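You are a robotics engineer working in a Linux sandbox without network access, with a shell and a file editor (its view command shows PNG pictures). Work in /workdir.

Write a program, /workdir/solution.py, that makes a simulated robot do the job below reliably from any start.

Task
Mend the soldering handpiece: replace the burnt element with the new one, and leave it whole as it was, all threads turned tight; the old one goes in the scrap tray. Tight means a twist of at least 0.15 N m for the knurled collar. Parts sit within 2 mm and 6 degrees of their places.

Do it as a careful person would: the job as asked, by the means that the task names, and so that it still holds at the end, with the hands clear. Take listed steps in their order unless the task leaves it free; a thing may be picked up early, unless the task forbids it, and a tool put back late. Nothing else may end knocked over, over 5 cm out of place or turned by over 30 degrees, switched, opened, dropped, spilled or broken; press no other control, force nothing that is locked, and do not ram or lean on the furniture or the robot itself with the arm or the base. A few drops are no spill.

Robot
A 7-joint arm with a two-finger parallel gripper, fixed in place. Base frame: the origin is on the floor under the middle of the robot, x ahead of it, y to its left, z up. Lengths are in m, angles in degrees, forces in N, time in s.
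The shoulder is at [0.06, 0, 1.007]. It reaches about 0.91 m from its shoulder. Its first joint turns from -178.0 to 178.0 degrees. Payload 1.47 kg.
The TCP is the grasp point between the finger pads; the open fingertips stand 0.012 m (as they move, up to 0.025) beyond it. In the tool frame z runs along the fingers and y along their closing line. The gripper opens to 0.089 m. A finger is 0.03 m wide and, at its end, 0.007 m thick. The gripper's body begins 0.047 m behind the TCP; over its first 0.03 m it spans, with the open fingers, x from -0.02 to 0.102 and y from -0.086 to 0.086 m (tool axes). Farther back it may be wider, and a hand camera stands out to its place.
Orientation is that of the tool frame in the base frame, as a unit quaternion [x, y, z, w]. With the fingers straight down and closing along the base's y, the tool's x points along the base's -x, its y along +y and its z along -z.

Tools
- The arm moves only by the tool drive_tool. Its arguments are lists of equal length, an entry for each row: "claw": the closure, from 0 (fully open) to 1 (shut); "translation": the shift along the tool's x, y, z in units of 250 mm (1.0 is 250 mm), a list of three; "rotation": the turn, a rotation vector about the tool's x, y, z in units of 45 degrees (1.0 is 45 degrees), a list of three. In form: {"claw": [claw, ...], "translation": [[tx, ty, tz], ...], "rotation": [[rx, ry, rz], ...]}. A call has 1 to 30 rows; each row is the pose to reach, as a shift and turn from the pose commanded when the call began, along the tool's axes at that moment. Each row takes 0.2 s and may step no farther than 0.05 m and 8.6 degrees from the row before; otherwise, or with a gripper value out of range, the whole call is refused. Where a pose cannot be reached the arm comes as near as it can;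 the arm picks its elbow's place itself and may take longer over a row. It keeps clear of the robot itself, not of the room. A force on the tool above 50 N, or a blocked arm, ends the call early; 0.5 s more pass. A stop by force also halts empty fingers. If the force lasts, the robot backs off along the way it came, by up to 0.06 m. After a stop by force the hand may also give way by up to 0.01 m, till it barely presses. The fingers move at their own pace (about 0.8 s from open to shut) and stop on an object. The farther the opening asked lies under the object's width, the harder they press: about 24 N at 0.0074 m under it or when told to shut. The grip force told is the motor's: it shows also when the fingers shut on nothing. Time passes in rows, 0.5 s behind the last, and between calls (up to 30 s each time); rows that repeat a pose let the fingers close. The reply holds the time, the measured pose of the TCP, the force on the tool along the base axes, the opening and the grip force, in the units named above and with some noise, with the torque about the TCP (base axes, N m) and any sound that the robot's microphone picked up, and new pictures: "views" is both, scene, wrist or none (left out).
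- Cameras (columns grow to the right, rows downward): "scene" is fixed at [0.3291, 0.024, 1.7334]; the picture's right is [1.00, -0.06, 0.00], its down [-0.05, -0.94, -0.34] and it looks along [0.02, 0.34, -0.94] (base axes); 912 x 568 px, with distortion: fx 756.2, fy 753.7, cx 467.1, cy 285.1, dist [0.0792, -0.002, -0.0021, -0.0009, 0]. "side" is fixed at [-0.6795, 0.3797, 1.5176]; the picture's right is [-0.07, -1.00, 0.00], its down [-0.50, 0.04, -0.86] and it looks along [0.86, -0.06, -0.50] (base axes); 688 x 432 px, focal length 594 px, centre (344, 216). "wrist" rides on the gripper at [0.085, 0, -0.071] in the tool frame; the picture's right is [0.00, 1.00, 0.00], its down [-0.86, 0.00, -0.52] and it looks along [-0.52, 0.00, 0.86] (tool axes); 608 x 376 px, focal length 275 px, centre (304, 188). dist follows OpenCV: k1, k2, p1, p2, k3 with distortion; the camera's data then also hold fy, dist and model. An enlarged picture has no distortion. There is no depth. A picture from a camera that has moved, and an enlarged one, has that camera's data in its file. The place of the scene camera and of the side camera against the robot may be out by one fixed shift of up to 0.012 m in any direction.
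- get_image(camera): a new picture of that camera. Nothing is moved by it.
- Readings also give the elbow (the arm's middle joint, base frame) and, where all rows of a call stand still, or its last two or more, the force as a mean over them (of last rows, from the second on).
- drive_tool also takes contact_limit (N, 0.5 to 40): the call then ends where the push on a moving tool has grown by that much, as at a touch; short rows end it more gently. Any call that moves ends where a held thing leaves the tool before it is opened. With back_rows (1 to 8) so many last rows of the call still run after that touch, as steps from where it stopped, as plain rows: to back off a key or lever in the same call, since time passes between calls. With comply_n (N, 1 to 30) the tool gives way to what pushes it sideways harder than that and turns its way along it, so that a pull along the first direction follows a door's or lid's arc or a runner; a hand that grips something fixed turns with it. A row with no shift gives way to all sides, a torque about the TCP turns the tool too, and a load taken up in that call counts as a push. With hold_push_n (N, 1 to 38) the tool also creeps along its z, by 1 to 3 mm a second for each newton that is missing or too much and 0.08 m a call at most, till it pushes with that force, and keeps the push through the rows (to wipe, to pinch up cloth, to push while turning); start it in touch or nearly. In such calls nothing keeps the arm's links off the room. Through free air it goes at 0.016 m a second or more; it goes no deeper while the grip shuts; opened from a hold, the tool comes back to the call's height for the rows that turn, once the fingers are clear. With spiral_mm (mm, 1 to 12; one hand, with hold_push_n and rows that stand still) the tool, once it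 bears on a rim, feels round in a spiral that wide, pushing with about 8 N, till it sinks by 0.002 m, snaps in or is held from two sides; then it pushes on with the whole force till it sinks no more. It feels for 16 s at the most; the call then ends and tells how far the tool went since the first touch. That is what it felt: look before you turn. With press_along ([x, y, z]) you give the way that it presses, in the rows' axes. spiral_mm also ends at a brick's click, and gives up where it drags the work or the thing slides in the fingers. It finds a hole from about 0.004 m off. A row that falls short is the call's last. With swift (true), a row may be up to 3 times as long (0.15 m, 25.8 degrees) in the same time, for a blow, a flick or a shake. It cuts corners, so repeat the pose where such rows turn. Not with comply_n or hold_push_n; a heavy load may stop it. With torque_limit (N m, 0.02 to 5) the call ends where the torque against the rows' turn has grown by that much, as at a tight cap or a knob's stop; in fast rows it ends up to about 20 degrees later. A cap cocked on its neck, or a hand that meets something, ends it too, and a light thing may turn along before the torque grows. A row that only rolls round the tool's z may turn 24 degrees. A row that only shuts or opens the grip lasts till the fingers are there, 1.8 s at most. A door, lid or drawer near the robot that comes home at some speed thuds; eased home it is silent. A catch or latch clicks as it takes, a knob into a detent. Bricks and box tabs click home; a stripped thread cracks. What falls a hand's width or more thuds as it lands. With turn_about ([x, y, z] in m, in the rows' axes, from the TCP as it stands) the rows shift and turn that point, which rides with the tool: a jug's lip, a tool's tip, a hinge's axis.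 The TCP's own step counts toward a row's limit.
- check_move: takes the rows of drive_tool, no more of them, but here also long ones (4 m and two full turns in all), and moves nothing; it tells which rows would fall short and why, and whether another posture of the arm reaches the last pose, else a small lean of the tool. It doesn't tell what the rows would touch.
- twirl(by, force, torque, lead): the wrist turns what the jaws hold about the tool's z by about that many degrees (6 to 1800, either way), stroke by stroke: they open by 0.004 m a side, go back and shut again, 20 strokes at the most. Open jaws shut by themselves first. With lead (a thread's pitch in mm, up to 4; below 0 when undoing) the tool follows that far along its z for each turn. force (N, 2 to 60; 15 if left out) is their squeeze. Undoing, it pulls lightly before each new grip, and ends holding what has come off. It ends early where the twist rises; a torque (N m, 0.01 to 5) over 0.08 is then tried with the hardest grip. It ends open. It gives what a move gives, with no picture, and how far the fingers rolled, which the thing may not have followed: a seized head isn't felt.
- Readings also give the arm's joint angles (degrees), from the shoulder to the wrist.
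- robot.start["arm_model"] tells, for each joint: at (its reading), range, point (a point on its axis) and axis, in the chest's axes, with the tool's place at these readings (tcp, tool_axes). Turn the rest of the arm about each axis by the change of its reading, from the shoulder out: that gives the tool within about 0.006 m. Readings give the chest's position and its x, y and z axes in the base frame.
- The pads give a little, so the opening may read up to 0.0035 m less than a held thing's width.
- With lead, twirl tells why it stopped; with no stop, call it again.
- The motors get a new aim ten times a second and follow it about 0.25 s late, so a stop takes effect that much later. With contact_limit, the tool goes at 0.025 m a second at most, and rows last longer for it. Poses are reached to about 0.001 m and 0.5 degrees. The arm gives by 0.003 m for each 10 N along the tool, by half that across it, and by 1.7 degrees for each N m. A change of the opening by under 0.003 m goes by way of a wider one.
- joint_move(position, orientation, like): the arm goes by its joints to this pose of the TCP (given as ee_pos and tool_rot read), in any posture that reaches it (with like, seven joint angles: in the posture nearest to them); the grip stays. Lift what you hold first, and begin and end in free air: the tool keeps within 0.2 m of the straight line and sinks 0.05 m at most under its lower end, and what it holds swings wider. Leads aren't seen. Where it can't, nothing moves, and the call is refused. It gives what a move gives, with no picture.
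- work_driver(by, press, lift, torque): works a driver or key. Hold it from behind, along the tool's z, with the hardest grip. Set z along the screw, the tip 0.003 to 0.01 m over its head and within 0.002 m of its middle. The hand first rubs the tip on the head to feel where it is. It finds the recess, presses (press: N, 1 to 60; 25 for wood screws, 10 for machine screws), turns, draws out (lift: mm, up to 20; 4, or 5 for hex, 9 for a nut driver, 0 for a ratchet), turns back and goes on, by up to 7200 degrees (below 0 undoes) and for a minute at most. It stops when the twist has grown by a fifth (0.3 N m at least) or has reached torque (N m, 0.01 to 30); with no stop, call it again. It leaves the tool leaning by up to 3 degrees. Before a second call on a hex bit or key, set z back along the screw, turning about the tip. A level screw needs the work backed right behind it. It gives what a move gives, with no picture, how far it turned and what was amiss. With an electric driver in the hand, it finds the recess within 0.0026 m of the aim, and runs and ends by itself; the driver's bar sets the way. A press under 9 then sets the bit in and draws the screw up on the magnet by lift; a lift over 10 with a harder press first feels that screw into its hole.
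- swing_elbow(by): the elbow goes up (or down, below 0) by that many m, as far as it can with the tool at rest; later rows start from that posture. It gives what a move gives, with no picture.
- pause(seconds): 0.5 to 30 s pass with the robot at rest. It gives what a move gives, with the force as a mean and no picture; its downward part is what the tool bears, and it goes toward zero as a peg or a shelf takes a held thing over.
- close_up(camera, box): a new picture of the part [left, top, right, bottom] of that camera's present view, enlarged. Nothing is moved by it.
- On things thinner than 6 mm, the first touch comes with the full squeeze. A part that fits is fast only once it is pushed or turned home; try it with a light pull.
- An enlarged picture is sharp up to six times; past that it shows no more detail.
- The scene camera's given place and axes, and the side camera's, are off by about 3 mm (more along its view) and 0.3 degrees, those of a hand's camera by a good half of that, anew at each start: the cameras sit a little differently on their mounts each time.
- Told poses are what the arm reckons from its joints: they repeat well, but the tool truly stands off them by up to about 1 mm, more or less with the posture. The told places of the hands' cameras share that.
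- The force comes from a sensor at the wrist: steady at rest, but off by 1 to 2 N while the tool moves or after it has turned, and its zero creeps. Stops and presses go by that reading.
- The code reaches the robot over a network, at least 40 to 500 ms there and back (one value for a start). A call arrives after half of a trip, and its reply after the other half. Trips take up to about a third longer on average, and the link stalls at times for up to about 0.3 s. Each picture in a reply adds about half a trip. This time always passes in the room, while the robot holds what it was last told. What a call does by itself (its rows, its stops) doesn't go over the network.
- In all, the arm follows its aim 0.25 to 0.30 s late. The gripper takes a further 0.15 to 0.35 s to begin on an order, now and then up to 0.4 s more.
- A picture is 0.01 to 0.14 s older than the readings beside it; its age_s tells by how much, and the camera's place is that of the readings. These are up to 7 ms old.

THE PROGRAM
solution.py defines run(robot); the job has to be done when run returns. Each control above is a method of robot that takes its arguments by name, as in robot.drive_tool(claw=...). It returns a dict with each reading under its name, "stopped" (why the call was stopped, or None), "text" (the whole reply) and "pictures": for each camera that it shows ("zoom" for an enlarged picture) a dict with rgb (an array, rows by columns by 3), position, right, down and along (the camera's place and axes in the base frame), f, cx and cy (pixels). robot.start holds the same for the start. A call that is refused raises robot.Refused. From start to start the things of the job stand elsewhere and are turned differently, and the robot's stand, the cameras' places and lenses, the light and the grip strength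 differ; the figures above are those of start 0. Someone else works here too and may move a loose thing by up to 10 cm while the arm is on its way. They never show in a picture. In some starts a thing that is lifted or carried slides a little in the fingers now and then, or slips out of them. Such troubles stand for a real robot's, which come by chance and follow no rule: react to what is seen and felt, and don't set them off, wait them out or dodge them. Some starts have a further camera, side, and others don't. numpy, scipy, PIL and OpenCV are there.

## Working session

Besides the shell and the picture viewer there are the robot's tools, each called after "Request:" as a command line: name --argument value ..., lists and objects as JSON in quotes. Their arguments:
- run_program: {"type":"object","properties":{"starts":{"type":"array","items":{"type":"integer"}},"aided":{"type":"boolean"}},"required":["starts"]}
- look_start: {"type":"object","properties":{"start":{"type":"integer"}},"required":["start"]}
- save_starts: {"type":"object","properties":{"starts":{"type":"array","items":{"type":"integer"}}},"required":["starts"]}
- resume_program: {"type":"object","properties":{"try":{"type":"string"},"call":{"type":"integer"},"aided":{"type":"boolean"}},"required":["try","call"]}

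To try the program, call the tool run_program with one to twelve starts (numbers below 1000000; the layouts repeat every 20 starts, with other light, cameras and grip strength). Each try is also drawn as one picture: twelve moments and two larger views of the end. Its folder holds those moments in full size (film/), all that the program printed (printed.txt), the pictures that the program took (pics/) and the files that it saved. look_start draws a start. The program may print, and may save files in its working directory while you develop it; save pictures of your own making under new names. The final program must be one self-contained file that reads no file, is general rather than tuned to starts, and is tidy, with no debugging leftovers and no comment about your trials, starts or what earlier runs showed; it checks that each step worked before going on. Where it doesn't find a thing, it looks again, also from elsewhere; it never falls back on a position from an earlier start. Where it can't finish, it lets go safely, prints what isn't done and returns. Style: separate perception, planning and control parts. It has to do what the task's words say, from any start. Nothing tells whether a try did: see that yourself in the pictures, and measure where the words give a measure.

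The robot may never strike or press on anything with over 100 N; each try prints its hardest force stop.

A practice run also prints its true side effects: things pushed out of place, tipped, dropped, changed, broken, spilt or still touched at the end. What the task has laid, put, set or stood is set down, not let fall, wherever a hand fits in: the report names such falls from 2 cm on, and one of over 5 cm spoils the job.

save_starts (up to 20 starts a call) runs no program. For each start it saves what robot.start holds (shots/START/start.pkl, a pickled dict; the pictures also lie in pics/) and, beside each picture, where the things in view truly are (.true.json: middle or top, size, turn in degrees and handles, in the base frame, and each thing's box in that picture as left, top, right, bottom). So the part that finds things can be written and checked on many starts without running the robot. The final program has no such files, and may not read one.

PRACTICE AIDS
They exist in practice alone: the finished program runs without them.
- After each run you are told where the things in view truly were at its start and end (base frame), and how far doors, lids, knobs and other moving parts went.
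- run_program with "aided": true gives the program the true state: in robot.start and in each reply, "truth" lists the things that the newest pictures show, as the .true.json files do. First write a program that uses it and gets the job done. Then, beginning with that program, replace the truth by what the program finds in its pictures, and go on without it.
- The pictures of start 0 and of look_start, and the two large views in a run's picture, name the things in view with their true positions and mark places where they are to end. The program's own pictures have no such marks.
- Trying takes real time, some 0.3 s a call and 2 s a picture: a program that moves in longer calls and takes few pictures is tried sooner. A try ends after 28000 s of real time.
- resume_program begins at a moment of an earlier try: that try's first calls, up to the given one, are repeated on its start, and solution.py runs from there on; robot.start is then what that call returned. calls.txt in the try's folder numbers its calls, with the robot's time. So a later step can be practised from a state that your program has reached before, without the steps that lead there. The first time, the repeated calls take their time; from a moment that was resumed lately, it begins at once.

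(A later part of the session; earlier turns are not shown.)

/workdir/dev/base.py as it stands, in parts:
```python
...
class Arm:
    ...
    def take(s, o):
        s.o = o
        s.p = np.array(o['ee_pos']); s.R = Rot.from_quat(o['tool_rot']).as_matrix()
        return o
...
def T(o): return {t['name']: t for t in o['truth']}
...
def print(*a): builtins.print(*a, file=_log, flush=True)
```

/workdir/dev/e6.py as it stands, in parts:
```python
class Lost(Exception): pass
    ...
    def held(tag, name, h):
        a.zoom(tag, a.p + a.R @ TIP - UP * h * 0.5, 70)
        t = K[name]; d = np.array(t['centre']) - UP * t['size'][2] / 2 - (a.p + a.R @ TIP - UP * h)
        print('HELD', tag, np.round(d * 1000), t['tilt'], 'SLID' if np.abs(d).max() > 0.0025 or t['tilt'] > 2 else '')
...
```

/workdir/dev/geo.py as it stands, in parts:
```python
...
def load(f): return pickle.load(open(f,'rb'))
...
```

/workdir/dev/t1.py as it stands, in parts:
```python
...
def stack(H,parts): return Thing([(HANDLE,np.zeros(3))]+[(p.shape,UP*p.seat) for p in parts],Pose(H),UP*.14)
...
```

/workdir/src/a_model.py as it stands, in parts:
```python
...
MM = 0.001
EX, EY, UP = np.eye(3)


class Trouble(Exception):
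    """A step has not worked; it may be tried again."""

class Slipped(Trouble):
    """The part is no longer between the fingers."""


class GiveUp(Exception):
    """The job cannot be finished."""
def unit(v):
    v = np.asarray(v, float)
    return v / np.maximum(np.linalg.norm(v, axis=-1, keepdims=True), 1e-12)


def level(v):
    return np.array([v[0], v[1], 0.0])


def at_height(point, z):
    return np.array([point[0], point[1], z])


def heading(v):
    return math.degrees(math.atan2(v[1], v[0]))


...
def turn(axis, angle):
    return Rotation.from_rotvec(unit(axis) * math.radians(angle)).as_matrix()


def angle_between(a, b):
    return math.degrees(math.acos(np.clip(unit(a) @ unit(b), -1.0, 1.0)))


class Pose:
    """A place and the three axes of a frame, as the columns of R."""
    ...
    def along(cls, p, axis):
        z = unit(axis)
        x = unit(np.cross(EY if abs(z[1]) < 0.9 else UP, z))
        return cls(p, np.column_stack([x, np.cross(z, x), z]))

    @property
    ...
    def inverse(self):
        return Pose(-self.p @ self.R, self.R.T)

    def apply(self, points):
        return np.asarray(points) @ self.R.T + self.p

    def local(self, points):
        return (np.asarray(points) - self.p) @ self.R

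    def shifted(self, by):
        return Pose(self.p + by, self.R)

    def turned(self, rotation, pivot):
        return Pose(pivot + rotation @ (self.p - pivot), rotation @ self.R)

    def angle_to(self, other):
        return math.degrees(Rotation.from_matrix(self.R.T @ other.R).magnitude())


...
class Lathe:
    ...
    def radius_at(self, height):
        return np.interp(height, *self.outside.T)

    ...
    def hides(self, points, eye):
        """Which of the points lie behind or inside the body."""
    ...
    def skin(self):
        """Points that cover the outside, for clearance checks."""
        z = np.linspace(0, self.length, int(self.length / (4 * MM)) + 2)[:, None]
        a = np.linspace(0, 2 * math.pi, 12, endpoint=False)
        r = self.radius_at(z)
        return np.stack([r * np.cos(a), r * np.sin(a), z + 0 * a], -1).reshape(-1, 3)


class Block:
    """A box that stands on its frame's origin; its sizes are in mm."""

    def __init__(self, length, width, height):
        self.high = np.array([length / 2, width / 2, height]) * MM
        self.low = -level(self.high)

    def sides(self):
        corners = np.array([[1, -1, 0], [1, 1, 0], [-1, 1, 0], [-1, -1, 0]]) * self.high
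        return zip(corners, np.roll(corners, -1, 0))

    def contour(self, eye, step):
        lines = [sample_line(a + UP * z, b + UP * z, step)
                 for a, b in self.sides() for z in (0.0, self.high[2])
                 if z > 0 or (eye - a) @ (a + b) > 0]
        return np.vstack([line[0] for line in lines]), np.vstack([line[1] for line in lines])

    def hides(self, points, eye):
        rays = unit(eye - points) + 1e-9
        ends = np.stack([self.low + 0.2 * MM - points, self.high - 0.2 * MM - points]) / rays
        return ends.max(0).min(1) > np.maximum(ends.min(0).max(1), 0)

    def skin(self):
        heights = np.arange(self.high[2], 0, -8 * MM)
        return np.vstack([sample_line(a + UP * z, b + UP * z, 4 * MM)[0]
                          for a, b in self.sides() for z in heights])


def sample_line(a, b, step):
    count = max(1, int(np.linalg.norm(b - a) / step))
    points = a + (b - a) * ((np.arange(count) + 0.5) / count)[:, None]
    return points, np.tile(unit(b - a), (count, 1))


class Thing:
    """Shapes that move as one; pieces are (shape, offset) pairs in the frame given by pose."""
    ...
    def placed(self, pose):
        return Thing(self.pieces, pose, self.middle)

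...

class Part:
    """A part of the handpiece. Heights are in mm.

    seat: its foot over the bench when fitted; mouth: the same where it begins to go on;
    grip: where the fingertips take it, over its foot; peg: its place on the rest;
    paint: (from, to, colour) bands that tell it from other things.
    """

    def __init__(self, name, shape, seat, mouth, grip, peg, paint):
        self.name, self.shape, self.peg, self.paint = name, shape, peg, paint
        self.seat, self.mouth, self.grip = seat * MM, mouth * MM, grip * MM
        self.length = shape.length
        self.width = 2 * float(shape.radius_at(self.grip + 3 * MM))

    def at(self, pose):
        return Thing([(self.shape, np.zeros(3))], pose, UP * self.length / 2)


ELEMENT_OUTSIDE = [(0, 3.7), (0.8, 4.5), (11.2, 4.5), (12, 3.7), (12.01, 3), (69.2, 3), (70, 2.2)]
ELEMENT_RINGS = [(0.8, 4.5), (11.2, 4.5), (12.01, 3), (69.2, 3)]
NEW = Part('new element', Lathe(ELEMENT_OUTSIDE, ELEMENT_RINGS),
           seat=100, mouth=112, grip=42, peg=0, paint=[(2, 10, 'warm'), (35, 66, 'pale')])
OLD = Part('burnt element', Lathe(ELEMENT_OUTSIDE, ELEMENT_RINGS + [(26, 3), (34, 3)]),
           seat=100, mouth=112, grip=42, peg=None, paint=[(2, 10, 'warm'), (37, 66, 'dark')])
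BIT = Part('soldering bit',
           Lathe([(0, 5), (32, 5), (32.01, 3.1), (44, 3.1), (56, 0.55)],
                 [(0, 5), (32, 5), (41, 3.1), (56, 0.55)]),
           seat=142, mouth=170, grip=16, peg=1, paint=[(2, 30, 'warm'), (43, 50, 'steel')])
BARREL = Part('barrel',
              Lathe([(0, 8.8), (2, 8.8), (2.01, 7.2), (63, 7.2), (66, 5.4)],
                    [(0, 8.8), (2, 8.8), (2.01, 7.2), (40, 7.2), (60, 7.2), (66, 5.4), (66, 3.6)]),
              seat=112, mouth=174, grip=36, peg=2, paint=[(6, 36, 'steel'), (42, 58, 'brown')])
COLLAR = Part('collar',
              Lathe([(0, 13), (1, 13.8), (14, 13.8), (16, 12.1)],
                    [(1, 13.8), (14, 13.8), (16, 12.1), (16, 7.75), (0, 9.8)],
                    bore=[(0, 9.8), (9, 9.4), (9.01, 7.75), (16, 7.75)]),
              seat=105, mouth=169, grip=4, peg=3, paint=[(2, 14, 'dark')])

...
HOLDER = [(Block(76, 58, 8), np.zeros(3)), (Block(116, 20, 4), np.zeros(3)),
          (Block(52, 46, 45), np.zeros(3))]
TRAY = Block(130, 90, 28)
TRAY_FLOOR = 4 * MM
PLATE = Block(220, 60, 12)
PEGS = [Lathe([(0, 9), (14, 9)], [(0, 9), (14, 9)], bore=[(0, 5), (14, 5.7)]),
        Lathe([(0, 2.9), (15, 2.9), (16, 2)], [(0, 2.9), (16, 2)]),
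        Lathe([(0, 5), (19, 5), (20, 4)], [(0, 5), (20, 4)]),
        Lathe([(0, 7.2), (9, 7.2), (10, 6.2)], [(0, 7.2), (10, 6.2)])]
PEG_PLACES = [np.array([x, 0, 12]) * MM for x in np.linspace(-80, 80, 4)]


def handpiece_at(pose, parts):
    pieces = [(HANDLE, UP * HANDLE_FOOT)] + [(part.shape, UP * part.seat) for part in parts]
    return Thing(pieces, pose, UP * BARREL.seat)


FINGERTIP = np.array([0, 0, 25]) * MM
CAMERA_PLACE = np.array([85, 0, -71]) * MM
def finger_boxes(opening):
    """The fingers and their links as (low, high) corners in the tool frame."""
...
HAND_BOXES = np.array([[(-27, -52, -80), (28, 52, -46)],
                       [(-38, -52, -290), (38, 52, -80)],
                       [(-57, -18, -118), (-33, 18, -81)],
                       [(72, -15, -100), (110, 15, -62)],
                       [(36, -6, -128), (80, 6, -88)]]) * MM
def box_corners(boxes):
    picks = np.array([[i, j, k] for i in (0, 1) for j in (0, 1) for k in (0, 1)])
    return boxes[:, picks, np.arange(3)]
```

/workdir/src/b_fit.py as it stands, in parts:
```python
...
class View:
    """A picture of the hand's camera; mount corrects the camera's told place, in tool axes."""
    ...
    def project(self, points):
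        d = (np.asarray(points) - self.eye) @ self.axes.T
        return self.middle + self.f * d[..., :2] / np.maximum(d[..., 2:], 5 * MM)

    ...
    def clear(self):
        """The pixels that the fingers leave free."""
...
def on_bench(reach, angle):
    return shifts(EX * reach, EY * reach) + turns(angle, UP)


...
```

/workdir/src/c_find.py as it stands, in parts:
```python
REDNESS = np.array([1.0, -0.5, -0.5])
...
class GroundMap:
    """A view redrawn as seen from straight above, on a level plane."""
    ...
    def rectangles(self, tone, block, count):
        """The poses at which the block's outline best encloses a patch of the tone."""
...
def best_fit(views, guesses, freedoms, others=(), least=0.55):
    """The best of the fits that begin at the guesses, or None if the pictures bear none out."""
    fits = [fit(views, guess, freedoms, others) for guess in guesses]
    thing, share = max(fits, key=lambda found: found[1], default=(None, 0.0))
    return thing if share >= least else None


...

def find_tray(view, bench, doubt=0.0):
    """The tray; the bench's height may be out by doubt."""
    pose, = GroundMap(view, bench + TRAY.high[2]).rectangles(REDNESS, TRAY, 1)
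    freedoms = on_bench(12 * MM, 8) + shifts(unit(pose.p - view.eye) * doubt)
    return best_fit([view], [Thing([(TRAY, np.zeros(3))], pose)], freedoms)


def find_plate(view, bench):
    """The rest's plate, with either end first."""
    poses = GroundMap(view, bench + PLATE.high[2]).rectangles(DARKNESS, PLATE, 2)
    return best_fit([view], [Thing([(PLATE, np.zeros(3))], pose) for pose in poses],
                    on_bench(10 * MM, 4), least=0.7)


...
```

View /workdir/m.png

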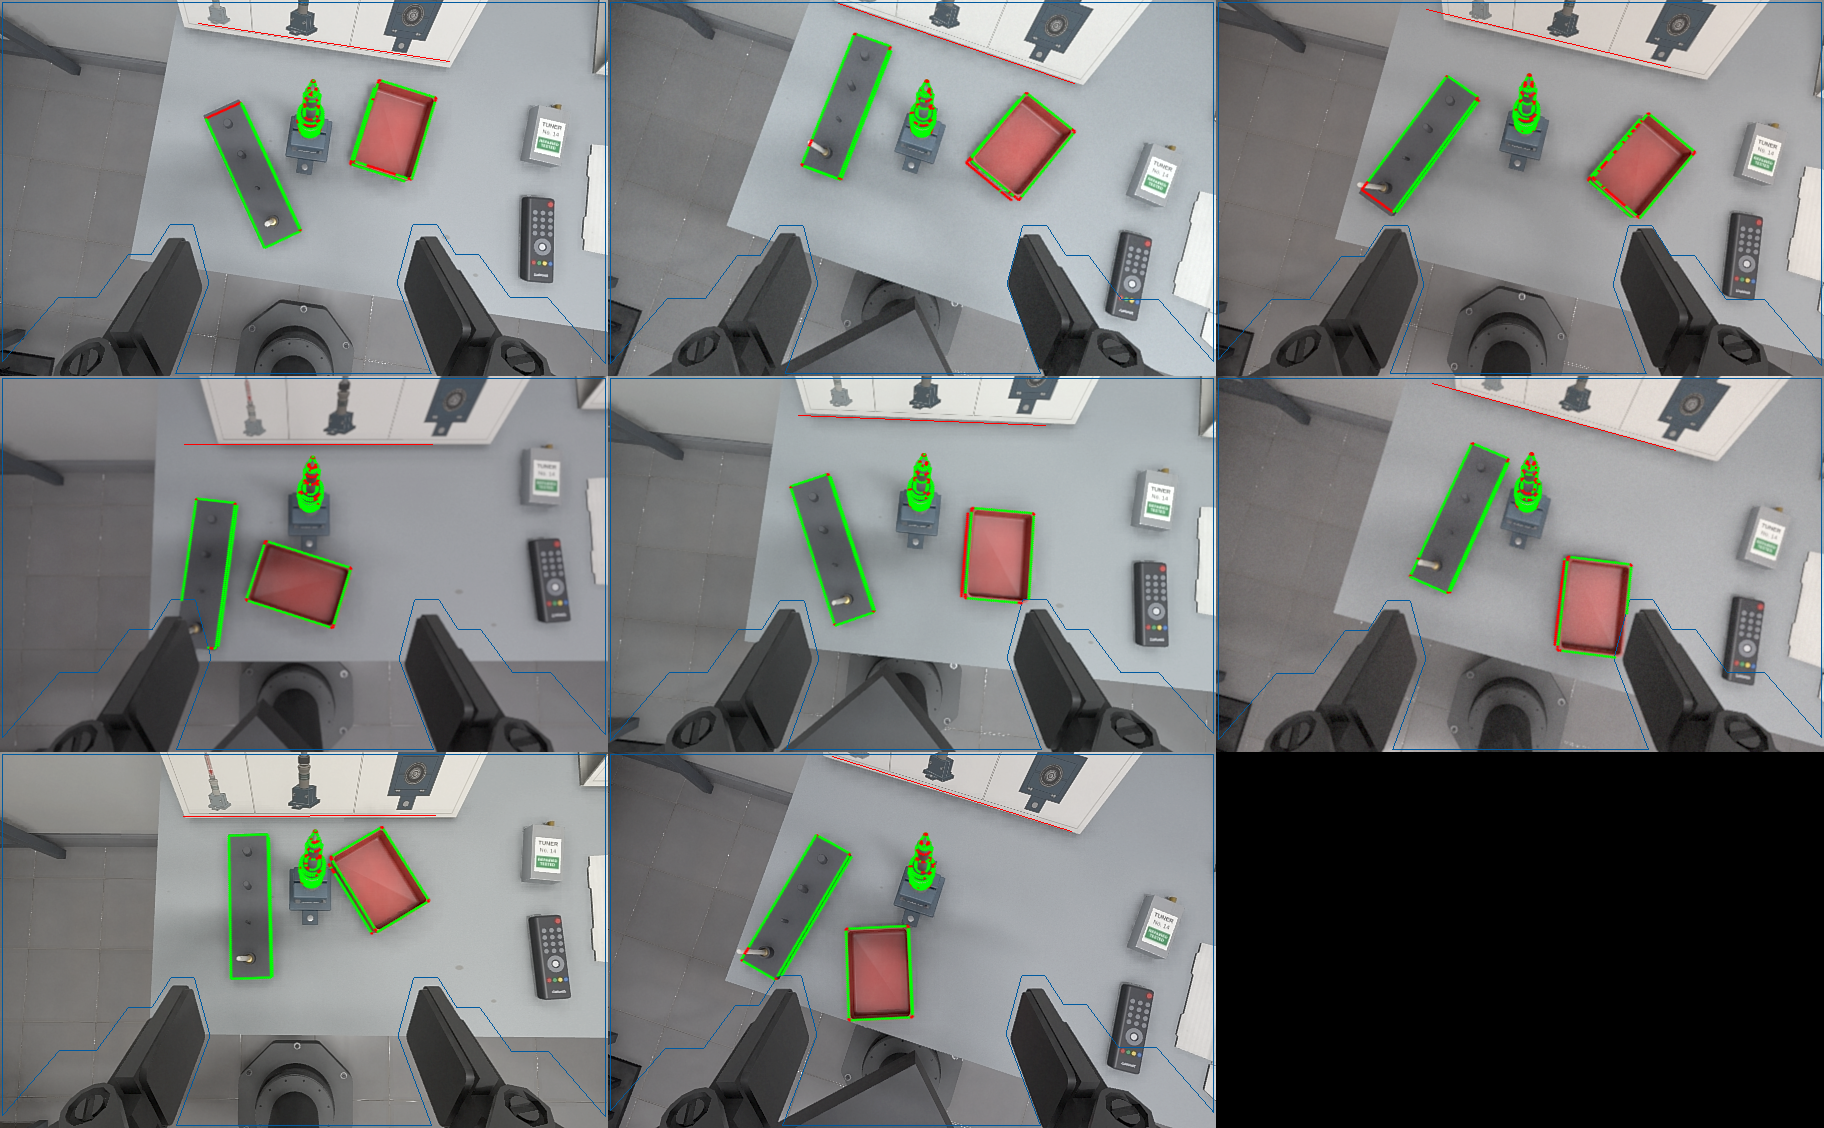

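```bash
cd /workdir && python3 - <<'E'
p='/workdir/src/c_find.py'; s=open(p).read()
a=s.index('def find_tray'); b=s.index('def find_plate')
s=s[:a]+'''def find_tray(view, bench):
    pose, = GroundMap(view, bench + TRAY.high[2]).rectangles(REDNESS, TRAY, 1)
    return best_fit([view], [Thing([(TRAY, ORIGIN)], pose)], on_bench(8 * MM, 5))


'''+s[b:]
s=s.replace('np.zeros(3))]','ORIGIN)]')
s+='''

def calibrate(views, sightings):
    """The true place of a point that was sighted in each view, and the camera's true mount."""
    rows, targets = [np.hstack([np.zeros((3, 3)), 0.08 * np.eye(3)])], [np.zeros(3)]
    for view, point in zip(views, sightings):
        ray = unit(point - view.eye)
        weight = np.eye(3) - 0.85 * np.outer(ray, ray)
        rows.append(weight @ np.hstack([np.eye(3), -view.tool.R]))
        targets.append(weight @ (point - view.tool.R @ view.mount))
    return np.split(np.linalg.lstsq(np.vstack(rows), np.hstack(targets), rcond=None)[0], 2)


class Scene:
    """What is known of the bench: the fixtures, and the pose of each part that is not held."""

    def __init__(self, base):
        self.base = base
        self.bench = base.p[2]
        self.holder = Thing(HOLDER, base)
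        self.rest = self.tray = self.leaflet = None
        self.poses = {part: Pose(base.p + UP * part.seat) for part in (OLD, BIT, BARREL, COLLAR)}

    def parts_on(self, point):
        """The parts that stand over a point, such as a peg's foot."""
        return [part for part, pose in self.poses.items()
                if pose.axis[2] > 0.9 and np.linalg.norm(level(pose.p - point)) < 6 * MM]

    def handpiece(self):
        return handpiece_at(self.base, self.parts_on(self.base.p))

    def solids(self, without=()):
        """The things that can hide another."""
        fixtures = [self.holder, handpiece_at(self.base, ()), self.rest]
        return ([thing for thing in fixtures if thing and thing not in without]
                + [part.at(pose) for part, pose in self.poses.items() if part not in without])

    def obstacles(self):
        skins = [thing.skin() for thing in (*self.solids(), self.tray) if thing]
        return np.vstack(skins + ([self.leaflet.apply(LEAFLET)] if self.leaflet else []))

    def floor(self, points):
        """The height of the level surface under each point."""
        heights = np.full(points.shape[:-1], self.bench)
        tops = [(self.holder, block, at, block.high[2]) for block, at in HOLDER]
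        tops += [(self.rest, PLATE, ORIGIN, PLATE.high[2]), (self.tray, TRAY, ORIGIN, TRAY_FLOOR)]
        for thing, block, at, top in tops:
            if thing:
                over = block.covers(thing.pose.local(points) - at)
                heights = np.maximum(heights, self.bench + top * over)
        return heights

    def move_rest(self, pose):
        """Note the rest's new pose; the parts on it have gone with it."""
        for part, old in self.poses.items():
            if PLATE.covers(self.rest.pose.local(part.at(old).centre)):
                self.poses[part] = pose @ self.rest.pose.inverse() @ old
        self.rest = self.rest.placed(pose)
'''
open(p,'w').write(s)

p='/workdir/src/a_model.py'; s=open(p).read()
s=s.replace("EX, EY, UP = np.eye(3)\n","EX, EY, UP = np.eye(3)\nORIGIN = np.zeros(3)\n")
s=s.replace("np.zeros(3))","ORIGIN)")
s=s.replace('''        z = unit(axis)
        x = unit(np.cross(EY if abs(z[1]) < 0.9 else UP, z))
        return cls(p, np.column_stack([x, np.cross(z, x), z]))
''','''        """The pose with its z along the axis and its y level."""
        z = unit(axis)
        y = turn(UP, heading(z))[:, 1]
        return cls(p, np.column_stack([np.cross(y, z), y, z]))
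''')
s=s.replace('''    """A box that stands on its frame's origin; its sizes are in mm."""

    def __init__(self, length, width, height):
        self.high = np.array([length / 2, width / 2, height]) * MM
        self.low = -level(self.high)
''','''    """A box that stands on its frame's origin, narrower by taper at its foot; sizes are in mm."""

    def __init__(self, length, width, height, taper=0):
        self.high = np.array([length / 2, width / 2, height]) * MM
        self.low = -level(self.high)
        self.taper = taper * MM

    def covers(self, points):
        return (np.abs(points[..., :2]) < self.high[:2]).all(-1)
''')
s=s.replace('''        lines = [sample_line(a + UP * z, b + UP * z, step)
                 for a, b in self.sides() for z in (0.0, self.high[2])
                 if z > 0 or (eye - a) @ (a + b) > 0]
''','''        top = UP * self.high[2]
        lines = [sample_line(a + top, b + top, step) for a, b in self.sides()]
        lines += [sample_line(a - np.sign(a) * self.taper, b - np.sign(b) * self.taper, step)
                  for a, b in self.sides()
                  if (eye - a) @ unit(a + b) > (eye - top)[2] * self.taper / top[2]]
''')
a=s.index('class Part:'); b=s.index('ELEMENT_OUTSIDE')
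s=s[:a]+'''class Part:
    """A part of the handpiece. Heights are in mm.

    seat: its foot over the bench when fitted; mouth: the same where it begins to go on;
    grip: the stretch of it that the fingers take; peg: its place on the rest;
    paint: (from, to, colour) bands that tell it from other things.
    """

    def __init__(self, name, shape, seat, mouth, grip, peg, paint):
        self.name, self.shape, self.peg, self.paint = name, shape, peg, paint
        self.seat, self.mouth, self.grip = seat * MM, mouth * MM, np.array(grip) * MM
        self.length = shape.length
        self.width = 2 * float(shape.radius_at(self.grip.mean()))

    def at(self, pose):
        return Thing([(self.shape, ORIGIN)], pose, UP * self.length / 2)


'''+s[b:]
s=s.replace('grip=42','grip=(42, 62)').replace('grip=16','grip=(14, 30)').replace('grip=36','grip=(36, 56)').replace('grip=4,','grip=(3, 12),')
s=s.replace('''mouth=174, grip=(36, 56), peg=2, paint''','''mouth=196, grip=(36, 56), peg=2, paint''').replace('mouth=169','mouth=196')
s=s.replace("TRAY = Block(130, 90, 28)","TRAY = Block(130, 90, 28, taper=4)")
s=s.replace('''for x in np.linspace(-80, 80, 4)]
''','''for x in np.linspace(-80, 80, 4)]
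REST = [(PLATE, ORIGIN), *zip(PEGS, PEG_PLACES)]
LEAFLET = np.array([[0.45 * z - 8, y, z]
                    for y in range(-330, 331, 12) for z in range(0, 271, 12)]) * MM
THREAD_PITCH = 1.5 * MM
THREAD_LENGTH = 6 * MM
''')
open(p,'w').write(s)
E
cat > src/d_plan.py <<'E'


# ----------------------------------------------------------------------------------------------
# Planning
# ----------------------------------------------------------------------------------------------

ROLLS = range(0, 360, 10)
HANDY_TILT = -12
FLOOR_GAP = 1.2 * MM
STROKE = 140


def tool_axes(yaw, tilt):
    """Fingers down, the camera's side towards yaw; a tilt below 0 brings the camera on top."""
    return turn(UP, yaw) @ turn(EX, 180) @ turn(EY, -tilt)


def looking_at(point, yaw, tilt, distance):
    """The tool's pose whose camera has the point in view, beyond the fingertips."""
    axes = tool_axes(yaw, tilt)
    return Pose(point - axes @ (CAMERA_PLACE + distance * unit([-0.4, 0, 1])), axes)


def points_down(tool):
    return tool.axis[2] < -0.48 and abs(tool.R[2, 1]) < 0.12


def eased(count):
    """Fractions from 0 to 1 whose steps begin and end gently and stay under 1 / count."""
    f = np.linspace(0, 1, math.ceil(1.34 * count + 1e-9) + 1)
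    return f - np.sin(2 * math.pi * f) / (6 * math.pi)


def straight(start, end, step, gently=False):
    """The poses of a straight move, from start on."""
    spin = Rotation.from_matrix(end.R @ start.R.T).as_rotvec()
    count = max(np.linalg.norm(end.p - start.p) / step, start.angle_to(end) / 8)
    fractions = eased(count) if gently else np.linspace(0, 1, math.ceil(count + 1e-9) + 1)
    return [Pose(start.p + f * (end.p - start.p), Rotation.from_rotvec(f * spin).as_matrix() @ start.R)
            for f in fractions]


def helix(start, pivot, angle, rise):
    """The poses of a turn about the upright through pivot, from start on."""
    return [start.turned(turn(UP, f * angle), pivot).shifted(UP * f * rise)
            for f in np.linspace(0, 1, math.ceil(abs(angle) / 8) + 1)]


class Kinematics:
    """The arm's joints, as the robot tells them."""

    EAGERNESS = np.array([1, 1, 0.3, 1, 1, 1, 1])
    LEVER = 0.3

    def __init__(self, start):
        model = start['arm_model']
        chest = Pose(start['chest position'], np.transpose(start['chest axes']))
        self.points, self.axes = chest.apply(model['point']), unit(model['axis']) @ chest.R.T
        self.home, self.limits = np.array(model['at'], float), np.array(model['range'], float)
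        self.tool = Pose(start['ee_pos'], Rotation.from_quat(start['tool_rot']).as_matrix())
        self.shoulder = self.points[0]

    def bearing(self, point):
        return heading(point - self.shoulder)

    def coordinates(self, tool):
        """Bearing, reach, height, yaw from outward and lean: the wrist can move evenly in these."""
        bearing = self.bearing(tool.p)
        axes = turn(UP, -bearing) @ tool.R
        lean = unit(np.cross(-UP, axes[:, 2])) * math.radians(angle_between(-UP, axes[:, 2]))
        yaw = heading(Rotation.from_rotvec(-lean).apply(axes[:, 0]))
        reach = np.linalg.norm(level(tool.p - self.shoulder))
        return np.array([bearing, reach, tool.p[2], yaw, *lean])

    def pose(self, bearing, reach, height, yaw, *lean):
        outward = turn(UP, bearing)
        return Pose(at_height(self.shoulder + reach * outward[:, 0], height),
                    outward @ Rotation.from_rotvec(lean).as_matrix() @ tool_axes(yaw, 0))

    def swing(self, start, end, step):
        """The poses of a move round the robot, from start on, that keeps off the wrist's stop."""
        a, b = self.coordinates(start), self.coordinates(end)
        probes = [self.pose(*(a + f * (b - a))) for f in np.linspace(0, 1, 9)]
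        count = 8 * max(max(np.linalg.norm(q.p - p.p) / step, p.angle_to(q) / (200 * step))
                        for p, q in zip(probes, probes[1:]))
        return [self.pose(*(a + f * (b - a))) for f in eased(count)]

    def errors_and_jacobians(self, joints, places, attitudes):
        R, shift, pivots, axes = np.eye(3)[None], np.zeros((len(joints), 3)), [], []
        for point, axis, angle in zip(self.points, self.axes, np.radians(joints - self.home).T):
            pivots.append(R @ point + shift)
            R = R @ Rotation.from_rotvec(angle[:, None] * axis).as_matrix()
            axes.append(R @ axis)
            shift = pivots[-1] - R @ point
        tcp = R @ self.tool.p + shift
        spin = Rotation.from_matrix(attitudes @ (R @ self.tool.R).transpose(0, 2, 1)).as_rotvec()
        columns = [np.hstack([np.cross(a, tcp - p), self.LEVER * a]) for p, a in zip(pivots, axes)]
        return np.hstack([places - tcp, self.LEVER * spin]), np.stack(columns, -1) * self.EAGERNESS

    def strain(self, tools):
        """For each pose, how near it takes the arm to a stop or a dead point; inf if too far."""
        places, attitudes = np.array([t.p for t in tools]), np.array([t.R for t in tools])
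        change = np.array([self.coordinates(t) for t in tools]) - self.coordinates(self.tool)
        joints = np.tile(self.home, (len(tools), 1))
        joints[:, 0] += change[:, 0] * self.axes[0, 2]
        joints[:, -1] += change[:, 3] * self.axes[-1, 2]
        for _ in range(16):
            errors, J = self.errors_and_jacobians(joints, places, attitudes)
            JT = J.transpose(0, 2, 1)
            steps = (JT @ np.linalg.solve(J @ JT + 2e-4 * np.eye(6), errors[..., None]))[..., 0]
            steps = np.degrees(steps) * self.EAGERNESS
            joints += steps / np.maximum(np.abs(steps).max(1, keepdims=True) / 15, 1)
        margin = np.minimum(joints - self.limits[:, 0], self.limits[:, 1] - joints)
        freedom = np.linalg.svd(J, compute_uv=False)[:, -1]
        strain = (3 * shortfall(margin, 40).sum(1) + 4 * shortfall(freedom, 0.09)
                  + 2 * (joints[:, 4] / 90) ** 2)
        return np.where((np.abs(errors).max(1) < MM) & (margin.min(1) > 12), strain, np.inf)


def shortfall(values, enough):
    return np.maximum(1 - values / enough, 0) ** 2


class Hold:
    """A part in the hand: its pose in the tool frame, and the opening that lets it go."""

    def __init__(self, part, pose, opening):
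        self.part, self.pose, self.opening = part, pose, opening

    @classmethod
    def taken(cls, part, pose, tool, opening):
        """The hold that comes of shutting the fingers, which centre and square the part."""
        axis = unit((pose.axis @ tool.R) * [1, 0, 1])
        middle = tool.local(pose.apply(UP * part.grip.mean())) * [1, 0, 1]
        axes = np.column_stack([np.cross(EY, axis), EY, axis])
        return cls(part, Pose(middle - axis * part.grip.mean(), axes), opening)

    def bite(self):
        """How long a stretch of the part's grip lies between the pads."""
        heights = np.arange(*self.part.grip, 0.5 * MM)
        x, _, z = self.pose.apply(heights[:, None] * UP).T
        return 0.5 * MM * np.sum((np.abs(x) < 14 * MM) & (z < FINGERTIP[2]))

    def boxes(self):
        shape = self.part.shape
        ends = np.linspace(0, shape.length, 5)[:, None] * UP
        beads = self.pose.apply(np.stack([ends[:-1], ends[1:]], 1))
        spread = shape.radius * np.sqrt(1 - np.minimum(self.pose.axis ** 2, 1))
        return np.stack([beads.min(1) - spread, beads.max(1) + spread], 1)


class Post:
    """A place where a part stands upright; it begins to go on with its foot entry higher."""

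    def __init__(self, foot, entry):
        self.foot, self.entry = foot, entry

    def tools(self, hold, scene):
        return [Pose(self.foot, turn(UP, roll)) @ hold.pose.inverse() for roll in ROLLS]

    def holds(self, part, pose):
        off = pose.p - self.foot
        return (np.linalg.norm(level(off)) < 4 * MM and off[2] < 2.5 * MM
                and angle_between(pose.axis, UP) < 15)


class Bed:
    """A level place where a part lies, as large as the block."""

    entry = 0.0

    def __init__(self, pose, block):
        self.pose, self.block = pose, block

    def tools(self, hold, scene):
        part, tools = hold.part, []
        middle = at_height(self.pose.p, scene.floor(self.pose.p) + part.shape.radius)
        for roll in ROLLS:
            for side in (90, -90):
                axes = self.pose.R @ turn(UP, roll) @ turn(EY, side)
                tool = Pose(middle - axes[:, 2] * part.length / 2, axes) @ hold.pose.inverse()
                if points_down(tool):
                    tools.append(tool.shifted(UP * too_low(tool, hold.opening, scene)))
        return tools

    def holds(self, part, pose):
        ends = self.pose.local(pose.apply([ORIGIN, UP * part.length]))
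        return self.block.covers(ends).all() and ends[:, 2].max() < self.block.high[2]


def too_low(tool, opening, scene):
    """By how much the fingers have to rise to shut clear of the surface under them."""
    pads = np.concatenate([finger_boxes(opening)[::4], finger_boxes(opening / 2)[::4]])
    corners = tool.apply(box_corners(pads))
    return max((scene.floor(corners) - corners[..., 2]).max() + FLOOR_GAP, 0.0)


class Planner:
    """Chooses poses and routes that the arm reaches easily and that keep the hand clear."""

    def __init__(self, kinematics, scene):
        self.kinematics, self.scene = kinematics, scene

    def seat(self, part):
        """The part's place on the handpiece; the collar's is on top of its thread."""
        height = part.seat + (THREAD_LENGTH if part is COLLAR else 0.0)
        return Post(self.scene.base.p + UP * height, part.mouth - height)

    def peg(self, part):
        return Post(self.scene.rest.pose.apply(PEG_PLACES[part.peg]), PEGS[part.peg].length)

    def scrap(self, part):
        return Bed(self.scene.tray.pose, TRAY)

    def gaps(self, tools, opening, hold=None):
        """For each pose, the clearance of each box of the fingers, the hand and the held part."""
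        own = np.concatenate([finger_boxes(opening), HAND_BOXES])
        boxes = np.concatenate([own, hold.boxes()]) if hold else own
        middles, halves = boxes.mean(1)[:, None], (boxes[:, 1] - boxes[:, 0])[:, None] / 2
        low, high = boxes.min((0, 1)) - 0.04, boxes.max((0, 1)) + 0.04
        obstacles, gaps = self.scene.obstacles(), []
        for tool in tools:
            near = tool.local(obstacles)
            near = near[((near > low) & (near < high)).all(1)]
            outside = np.maximum(np.abs(near - middles) - halves, 0)
            gaps.append(np.sqrt((outside ** 2).sum(-1).min(1, initial=0.04 ** 2)))
        corners = np.array([tool.apply(box_corners(own)) for tool in tools])
        gaps = np.array(gaps)
        gaps[:, :len(own)] = np.minimum(gaps[:, :len(own)],
                                        (corners[..., 2] - self.scene.floor(corners)).min(-1))
        return gaps

    def costs(self, tools, opening, hold=None, rise=0.0):
        """What speaks against each pose, which also has to be reached rise higher; inf rules out."""
        if not tools:
            return np.array([np.inf])
        gaps = self.gaps(tools, opening, hold)
        body = np.isin(np.arange(gaps.shape[1]) - len(finger_boxes(0)), range(len(HAND_BOXES)))
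        costs = 2 * shortfall(gaps, np.where(body, 30 * MM, 6 * MM)).sum(1)
        costs[(gaps < np.where(body, 4 * MM, 0.6 * MM)).any(1)] = np.inf
        strain = self.kinematics.strain(tools + [tool.shifted(UP * rise) for tool in tools])
        return costs + strain.reshape(2, -1).max(0)

    def cheapest(self, tools, now, opening, hold=None, rise=0.0):
        costs = self.costs(tools, opening, hold, rise)
        if not np.isfinite(costs.min()):
            raise Trouble('there is no room for the hand')
        yaws = np.array([self.kinematics.coordinates(tool)[3] for tool in (now, *tools)])
        return tools[np.argmin(costs + np.abs(yaws[1:] - yaws[0]) / 400)]

    def viewpoint(self, point, now, opening, seen_from=(), tilts=(-35, -15, 10, 30)):
        """A pose for a close look at the point, well apart from the eyes it was seen from."""
        for distance, apart in ((0.2, 45), (0.27, 35), (0.34, 25), (0.4, 0)):
            tools = [looking_at(point, yaw, tilt, distance) for yaw in ROLLS[::2] for tilt in tilts]
            tools = [tool for tool, gaps in zip(tools, self.gaps(tools, opening))
                     if gaps.min() > 18 * MM and self.sees(tool, point, seen_from, apart)]
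            if self.costs(tools, opening).min() < 2:
                return self.cheapest(tools, now, opening)
        raise Trouble('there is no room for a close look')

    def sees(self, tool, point, seen_from, apart):
        eye = tool.apply(CAMERA_PLACE)
        before = point + unit(eye - point) * 25 * MM
        return (all(angle_between(eye - point, other - point) >= apart for other in seen_from)
                and not any(thing.hides(before[None], eye)[0] for thing in self.scene.solids()))

    def gripping(self, part, pose, roll, pitch, opening):
        """The tool's pose for one way of taking the part, as deep as the surface below allows."""
        axes = Pose.along(ORIGIN, pose.axis).R @ tool_axes(roll, pitch)
        standing = abs(pose.axis[2]) > 0.8
        tips = pose.apply(UP * part.grip[int(abs(pitch) > 90)]) - UP * (0 if standing else 7 * MM)
        tool = Pose(tips - axes @ FINGERTIP, axes)
        way = axes[:, 0] if standing and abs(axes[2, 0]) > 0.3 else UP
        return tool.shifted(way / way[2] * too_low(tool, opening, self.scene))

    def headroom(self, part, pose):
        """How far a part has to rise to be clear of everything near it."""
        obstacles = self.scene.obstacles()
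        near = np.linalg.norm((obstacles - pose.p)[:, :2], axis=1) < 0.05
        return max(obstacles[near, 2].max(initial=0) + 0.02, self.scene.bench + 0.12) - pose.p[2]

    def placing_costs(self, hold, goal):
        tools = goal.tools(hold, self.scene)
        if isinstance(goal, Bed):
            return tools, dict(opening=hold.opening, hold=hold, rise=0.12)
        return tools, dict(opening=hold.opening, rise=self.headroom(hold.part, Pose(goal.foot)))

    def grasp(self, part, pose, goal, opening):
        """The best roll and pitch for taking the part so that it can reach the goal, or None."""
        best, choice, rise = np.inf, None, self.headroom(part, pose)
        for pitch in sorted(range(-132, 133, 6), key=lambda p: abs(p - HANDY_TILT)):
            awkward = abs(pitch - HANDY_TILT) / 20
            if awkward >= best:
                break
            frame = Pose.along(ORIGIN, pose.axis)
            rolls = [r for r in ROLLS if points_down(frame @ Pose(ORIGIN, tool_axes(r, pitch)))]
            tools = [self.gripping(part, pose, roll, pitch, opening) for roll in rolls]
            costs = self.costs(tools, opening, rise=rise)
            if awkward + costs.min() >= best:
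                continue
            hold = Hold.taken(part, pose, tools[costs.argmin()], opening)
            if hold.bite() < 3 * MM:
                continue
            places, terms = self.placing_costs(hold, goal)
            total = (awkward + costs.min() + self.costs(places, **terms).min()
                     + 6 * shortfall(hold.bite(), 9 * MM))
            if total < best:
                best, choice = total, (rolls[costs.argmin()], pitch)
        return choice

    def placing(self, hold, goal, now):
        """The tool's pose at which the held part is in its place."""
        tools, terms = self.placing_costs(hold, goal)
        return self.cheapest(tools, now, **terms)

    def stroke_start(self, height, opening):
        """Where an undoing stroke best begins, with the collar's foot at that height."""
        pose, choices = Pose(at_height(self.scene.base.p, height)), []
        for pitch in (-30, -35):
            tools = [self.gripping(COLLAR, pose, roll, pitch, opening) for roll in ROLLS]
            costs = self.costs(tools, opening, rise=self.headroom(COLLAR, pose))
            steps = np.arange(STROKE // ROLLS.step + 1)
            choices += [(costs.take(k + steps, mode='wrap').max(), tool)
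                        for k, tool in enumerate(tools)]
        cost, tool = min(choices, key=lambda choice: choice[0])
        if not np.isfinite(cost):
            raise GiveUp('there is no room to turn the collar')
        return tool

    def route(self, start, end, opening, hold):
        """The poses of the lowest way up, across and down that passes well clear of everything."""
        boxes = np.concatenate([finger_boxes(opening), HAND_BOXES, *([hold.boxes()] if hold else [])])
        hang = max(-(box_corners(boxes) @ tool.R[2]).min() for tool in (start, end))
        for height in self.scene.bench + hang + np.arange(0.1, 0.3, 0.015):
            first, last = (Pose(at_height(t.p, max(t.p[2], height)), t.R) for t in (start, end))
            if self.gaps(self.kinematics.swing(first, last, 0.02), opening, hold).min() > 15 * MM:
                break
        return (straight(start, first, 0.035, gently=True)
                + self.kinematics.swing(first, last, 0.04)[1:]
                + straight(last, end, 0.03, gently=True)[1:])
E
cat > src/e_control.py <<'E'


# ----------------------------------------------------------------------------------------------
# Control
# ----------------------------------------------------------------------------------------------

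WIDE_OPEN = 0.0887
OPENINGS = [0.0, 0.0128, 0.0281, 0.0448, 0.0619, WIDE_OPEN]
CLOSURES = [1.0, 0.85, 0.68, 0.5, 0.3, 0.0]


class Arm:
    """Moves the hand, and notices when a held part leaves it."""

    def __init__(self, robot):
        self.robot = robot
        self.hold = None
        self.opening = robot.start['width']
        self.note(robot.start)

    def note(self, reply):
        self.reply, self.width = reply, reply['width']
        self.pose = Pose(reply['ee_pos'], Rotation.from_quat(reply['tool_rot']).as_matrix())
        if self.hold and self.width < 0.57 * self.hold.part.width:
            part, self.hold = self.hold.part, None
            raise Trouble(f'the {part.name} is not between the fingers')

    def drive(self, path, **options):
        """Follow the poses, of which the first stands for the present one; False if stopped."""
        closure = float(np.interp(self.opening, OPENINGS, CLOSURES))
        for first in range(0, len(path) - 1, 30):
            rows = [path[first].inverse() @ pose for pose in path[first + 1:first + 31]]
            spins = Rotation.from_matrix([row.R for row in rows]).as_rotvec()
            self.note(self.robot.drive_tool(claw=[closure] * len(rows),
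                                            translation=[(row.p / 0.25).tolist() for row in rows],
                                            rotation=(np.degrees(spins) / 45).tolist(), **options))
            if self.reply['stopped']:
                return False
        return True

    def near(self, pose, distance, angle):
        return np.linalg.norm(pose.p - self.pose.p) < distance and pose.angle_to(self.pose) < angle

    def follow(self, path):
        """Go along a path through free air, and come to rest at its end."""
        if not self.drive(path + [path[-1]]):
            raise Trouble(f"the arm was stopped: {self.reply['stopped']}")
        if not self.near(path[-1], 15 * MM, 5):
            raise Trouble('the arm fell short of its aim')

    def settle(self, pose):
        """Make a short move through free air, and trim it by the measured pose."""
        for _ in range(3):
            if self.near(pose, 0.6 * MM, 0.6):
                return
            self.follow(straight(self.pose, pose, 0.02, gently=True))

    def feel(self, shift, force, step=4 * MM):
        """Shift the hand until it meets that force; True if it went all the way."""
        return self.drive(straight(self.pose, self.pose.shifted(shift), step), contact_limit=force)

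    def feel_for_hole(self):
        self.drive([self.pose] * 11, hold_push_n=4, spiral_mm=3, press_along=(-self.pose.R[2]).tolist())

    def open(self, opening):
        self.hold, self.opening = None, opening
        self.drive([self.pose] * 3)

    def grip(self, hold):
        self.open(0.0)
        if abs(self.width - hold.part.width) > 3 * MM:
            width = self.width
            self.open(hold.opening)
            raise Trouble(f'the fingers shut to {width / MM:.0f} mm on the {hold.part.name}')
        self.hold = hold

    def wait(self, seconds):
        self.note(self.robot.pause(seconds=seconds))

    def twist(self, pivot):
        """The torque on the hand about the upright through pivot."""
        lever = np.cross(self.pose.p - pivot, self.reply['contact_force'])
        return self.reply['moment'][2] + lever[2]


class Camera:
    """Takes pictures with the hand's camera."""

    def __init__(self, robot, arm):
        self.robot, self.arm, self.mount = robot, arm, np.zeros(3)
        self.first = self.view(robot.start['pictures']['wrist'])

    def view(self, picture):
        return View(picture, self.arm.pose, self.arm.width, self.mount)

    def wide(self):
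        return self.view(self.robot.get_image(camera='wrist')['pictures']['wrist'])

    def zoom(self, points, margin):
        """An enlarged picture of the points and of so much around them."""
        around = (points[:, None] + np.vstack([np.eye(3), -np.eye(3)]) * margin).reshape(-1, 3)
        pixels = self.first.project(self.first.tool.apply(self.arm.pose.local(around)))
        least = self.first.size / 6
        low = np.clip(pixels.min(0), 0, self.first.size - least)
        high = np.clip(pixels.max(0), low + least, self.first.size)
        reply = self.robot.close_up(camera='wrist', box=[int(edge) for edge in (*low, *high)])
        return self.view(reply['pictures']['zoom'])
E
python3 - <<'E'
p='/workdir/src/a_model.py'; s=open(p).read()
s=s.replace('''class Slipped(Trouble):
    """The part is no longer between the fingers."""


''','')
open(p,'w').write(s)
E
cat > dev/t3.py <<'E'
exec(open('/workdir/dev/tl.py').read())
def world(i):
    s=pickle.load(open(f'shots/{i}/start.pkl','rb')); T={}
    for c in('scene','side','wrist'):
        for t in json.load(open(f'shots/{i}/pics/000_{c}.true.json'))['things']: T[t['name']]=t
    sc=Scene(Pose(at_height(T['knurled collar']['centre'],.74),turn(UP,45)))
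    if 'black peg rest' in T: sc.rest=Thing(REST,Pose(at_height(T['black peg rest']['centre'],.74),turn(UP,T['black peg rest']['yaw']+90)))
    else:
        R=turn(UP,T['new element']['yaw']+90); sc.rest=Thing(REST,Pose(at_height(T['new element']['centre'],.74)+R[:,0]*.08,R))
    sc.tray=Thing([(TRAY,ORIGIN)],Pose(at_height(T['scrap']['top'],.74),turn(UP,T['scrap']['yaw']+90)))
    u=turn(UP,45)[:,0]; d=max(sc.base.p@u+.13,sc.rest.pose.apply([.11,0,0])@u+.04)
    sc.leaflet=Pose(sc.base.p+u*(d-sc.base.p@u),turn(UP,45))
    K=Kinematics(s); P=Planner(K,sc); sc.poses[NEW]=Pose(P.peg(NEW).foot)
    return K,sc,P
if __name__=='__main__':
  for i in map(int,sys.argv[1:]):
    K,sc,P=world(i); t0=time.time()
    st=P.stroke_start(.845,.042); out=[f'{i} stroke {K.coordinates(st)[3]:.0f}/{angle_between(st.axis,-UP):.0f}']; now=st
    for part,site in ((COLLAR,P.peg),(BARREL,P.peg),(BIT,P.peg),(OLD,P.scrap),(NEW,P.seat),(BIT,P.seat),(BARREL,P.seat),(COLLAR,P.seat)):
        pose=sc.poses[part]; op=part.width+.014; g=P.grasp(part,pose,site(part),op)
        if g is None: out.append(part.name+' NONE'); continue
        tool=P.gripping(part,pose,*g,op); hold=Hold.taken(part,pose,tool,op); del sc.poses[part]
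        pl=P.placing(hold,site(part),tool); sc.poses[part]=pl@hold.pose
        out.append('%s p%d y%.0f>%.0f s%.1f/%.1f'%(part.name[-5:],g[1],K.coordinates(tool)[3],K.coordinates(pl)[3],*K.strain([tool,pl])))
    print(' | '.join(out),'%.0fs'%(time.time()-t0))
E
python3 dev/t3.py 0 3 4 6 10 15 19
```

```text
0 stroke -156/30 | collar NONE | arrel p-12 y5>9 s0.0/0.0 | g bit p-6 y5>-24 s0.0/0.0 | ement p-60 y107>-53 s0.5/0.1 | ement p-12 y124>125 s0.0/0.0 | g bit p-12 y-73>-76 s0.1/0.1 | arrel p-12 y15>15 s0.0/0.0 | ollar p-42 y116>116 s0.3/0.3 5s
3 stroke -75/30 | collar NONE | arrel p-18 y-24>-53 s0.1/0.1 | g bit p-24 y-34>-72 s0.0/0.0 | ement p30 y136>-9 s0.0/0.0 | ement p-12 y-80>-34 s0.0/0.2 | g bit p-18 y-49>-44 s0.1/0.1 | arrel p-18 y-57>-24 s0.1/0.1 | ollar p-42 y-65>-65 s0.1/0.1 7s
4 stroke -154/30 | collar NONE | arrel p-12 y-3>-3 s0.0/0.0 | g bit p-6 y-3>-26 s0.0/0.0 | ement p-60 y-115>-51 s0.4/0.2 | ement p-12 y-120>-123 s0.0/0.0 | g bit p-12 y-39>-33 s0.0/0.0 | arrel p-12 y-17>-13 s0.0/0.0 | ollar p-42 y-115>-115 s0.2/0.2 5s
6 stroke -60/30 | collar NONE | arrel p-12 y1>-1 s0.0/0.0 | g bit p-6 y1>-45 s0.0/0.0 | ement p-60 y83>123 s0.9/0.6 | ement p-12 y1>1 s0.0/0.0 | g bit p-12 y-9>-9 s0.0/0.0 | arrel p-12 y6>1 s0.0/0.0 | ollar p-42 y83>83 s0.5/0.5 7s
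10 stroke -152/30 | collar NONE | arrel p-12 y-1>-39 s0.0/0.1 | g bit p0 y129>11 s0.0/0.0 | ement p-54 y121>10 s0.4/0.0 | ement p-12 y-119>-122 s0.1/0.0 | g bit p-12 y72>69 s0.1/0.1 | arrel p-12 y118>119 s0.0/0.0 | ollar p-42 y111>111 s0.3/0.3 5s
15 stroke -46/30 | collar NONE | arrel p-12 y-5>-4 s0.0/0.0 | g bit p-6 y-5>-4 s0.0/0.0 | ement p-60 y-87>-109 s0.8/0.4 | ement p-12 y-5>-5 s0.0/0.0 | g bit p-12 y3>5 s0.0/0.0 | arrel p-12 y-5>-5 s0.0/0.0 | ollar p-42 y-87>-87 s0.5/0.5 5s
19 stroke -154/30 | collar NONE | arrel p-12 y-3>-2 s0.0/0.0 | g bit p-6 y-3>-47 s0.0/0.0 | ement p-60 y-115>13 s0.5/0.0 | ement p-12 y-122>-123 s0.0/0.0 | g bit p-12 y-106>-104 s0.1/0.0 | arrel p-12 y-123>-123 s0.0/0.0 | ollar p-42 y-115>-115 s0.3/0.3 5s
```

```bash
cd /workdir && python3 - <<'E'
p='/workdir/src/d_plan.py'; s=open(p).read()
s=s.replace('''        return [Pose(self.foot, turn(UP, roll)) @ hold.pose.inverse() for roll in ROLLS]
''','''        tools = [Pose(self.foot, turn(UP, roll)) @ hold.pose.inverse() for roll in ROLLS]
        return [tool.shifted(UP * min(too_low(tool, hold.opening, scene), 0.6 * self.entry))
                for tool in tools]
''')
s=s.replace('''        way = axes[:, 0] if standing and abs(axes[2, 0]) > 0.3 else UP
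''','''        way = UP + standing * 3 * axes[2, 0] * axes[:, 0]
''')
s=s.replace('''        return costs + strain.reshape(2, -1).max(0)
''','''        leans = np.array([angle_between(tool.axis, -UP) for tool in tools])
        return costs + strain.reshape(2, -1).max(0) + (leans / 50) ** 4
''')
s=s.replace("awkward = abs(pitch - HANDY_TILT) / 20","awkward = abs(pitch - HANDY_TILT) / 40")
s=s.replace('''        change = np.array([self.coordinates(t) for t in tools]) - self.coordinates(self.tool)
        joints = np.tile(self.home, (len(tools), 1))
        joints[:, 0] += change[:, 0] * self.axes[0, 2]
        joints[:, -1] += change[:, 3] * self.axes[-1, 2]
''','''        bearings, _, _, yaws, *_ = np.array([self.coordinates(t) for t in tools]).T
        joints = np.tile(self.home, (len(tools), 1))
        joints[:, 0] += (bearings - self.bearing(self.tool.p)) * self.axes[0, 2]
        joints[:, -1] += (yaws - self.coordinates(self.tool)[3]) * self.axes[-1, 2]
''')
s=s.replace('''                  + 2 * (joints[:, 4] / 90) ** 2)
        return np.where((np.abs(errors).max(1) < MM) & (margin.min(1) > 12), strain, np.inf)
''','''                  + 2 * (joints[:, 4] / 90) ** 2 + (yaws / 150) ** 4)
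        reached = (np.abs(errors).max(1) < MM) & (margin.min(1) > 12) & (np.abs(yaws) < 150)
        return np.where(reached, strain, np.inf)
''')
open(p,'w').write(s)
p='/workdir/src/a_model.py'; s=open(p).read()
s=s.replace('grip=(3, 12)','grip=(4, 13)')
open(p,'w').write(s)
E
python3 dev/t3.py 0 3 4 6 10 15 19
```

```text
0 stroke -146/30 | ollar p-30 y96>102 s0.4/0.4 | arrel p-12 y5>9 s0.0/0.0 | g bit p0 y5>-14 s0.0/0.0 | ement p-54 y107>-44 s0.7/0.3 | ement p-12 y-47>-46 s0.1/0.1 | g bit p-12 y-54>-46 s0.1/0.0 | arrel p-12 y15>15 s0.0/0.0 | ollar p-30 y99>96 s0.4/0.4 6s
3 stroke -75/30 | ollar p-30 y-44>-44 s0.0/0.0 | arrel p-18 y-24>-43 s0.1/0.1 | g bit p-24 y-34>-72 s0.0/0.1 | ement p36 y115>-9 s0.4/0.0 | ement p-12 y-49>-34 s0.1/0.2 | g bit p-18 y-49>-34 s0.1/0.1 | arrel p-18 y-51>-24 s0.1/0.1 | ollar p-30 y-48>-44 s0.0/0.0 8s
4 stroke 7/30 | ollar p-30 y-94>-92 s0.4/0.3 | arrel p-12 y-3>-3 s0.0/0.0 | g bit p0 y-3>-16 s0.0/0.0 | ement p-54 y-105>-51 s0.6/0.2 | ement p-12 y-40>-33 s0.1/0.0 | g bit p-12 y-36>-33 s0.0/0.0 | arrel p-12 y-17>-13 s0.0/0.0 | ollar p-30 y-92>-94 s0.3/0.4 6s
6 stroke -60/30 | ollar p-30 y-80>-69 s0.4/0.4 | arrel p-12 y1>-1 s0.0/0.0 | g bit p-6 y1>-45 s0.0/0.0 | ement p-54 y83>-114 s0.8/1.1 | ement p-12 y1>1 s0.0/0.0 | g bit p-12 y-9>-9 s0.0/0.0 | arrel p-12 y6>1 s0.0/0.0 | ollar p-30 y-69>-70 s0.4/0.4 6s
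10 stroke 9/30 | ollar p30 y18>30 s0.0/0.1 | arrel p-12 y-1>-39 s0.0/0.1 | g bit p0 y-1>1 s0.0/0.0 | ement p-54 y101>10 s0.7/0.0 | ement p-12 y-99>-62 s0.3/0.1 | g bit p-6 y32>29 s0.1/0.0 | arrel p-12 y48>49 s0.1/0.1 | ollar p30 y32>28 s0.1/0.0 6s
15 stroke -46/30 | ollar p-30 y-86>-74 s0.4/0.4 | arrel p-12 y-5>-4 s0.0/0.0 | g bit p-6 y-5>-4 s0.0/0.0 | ement p-54 y-87>-108 s0.8/0.9 | ement p-12 y-5>-5 s0.0/0.0 | g bit p-12 y3>5 s0.0/0.0 | arrel p-12 y-5>-5 s0.0/0.0 | ollar p-30 y-65>-66 s0.4/0.4 7s
19 stroke 7/30 | ollar p30 y36>61 s0.1/0.2 | arrel p-12 y-3>-2 s0.0/0.0 | g bit p0 y-3>-37 s0.0/0.0 | ement p-54 y-105>-94 s0.7/0.8 | ement p-12 y-42>-43 s0.1/0.0 | g bit p-12 y-47>-43 s0.1/0.0 | arrel p-12 y17>17 s0.0/0.0 | ollar p30 y58>46 s0.2/0.1 8s
```

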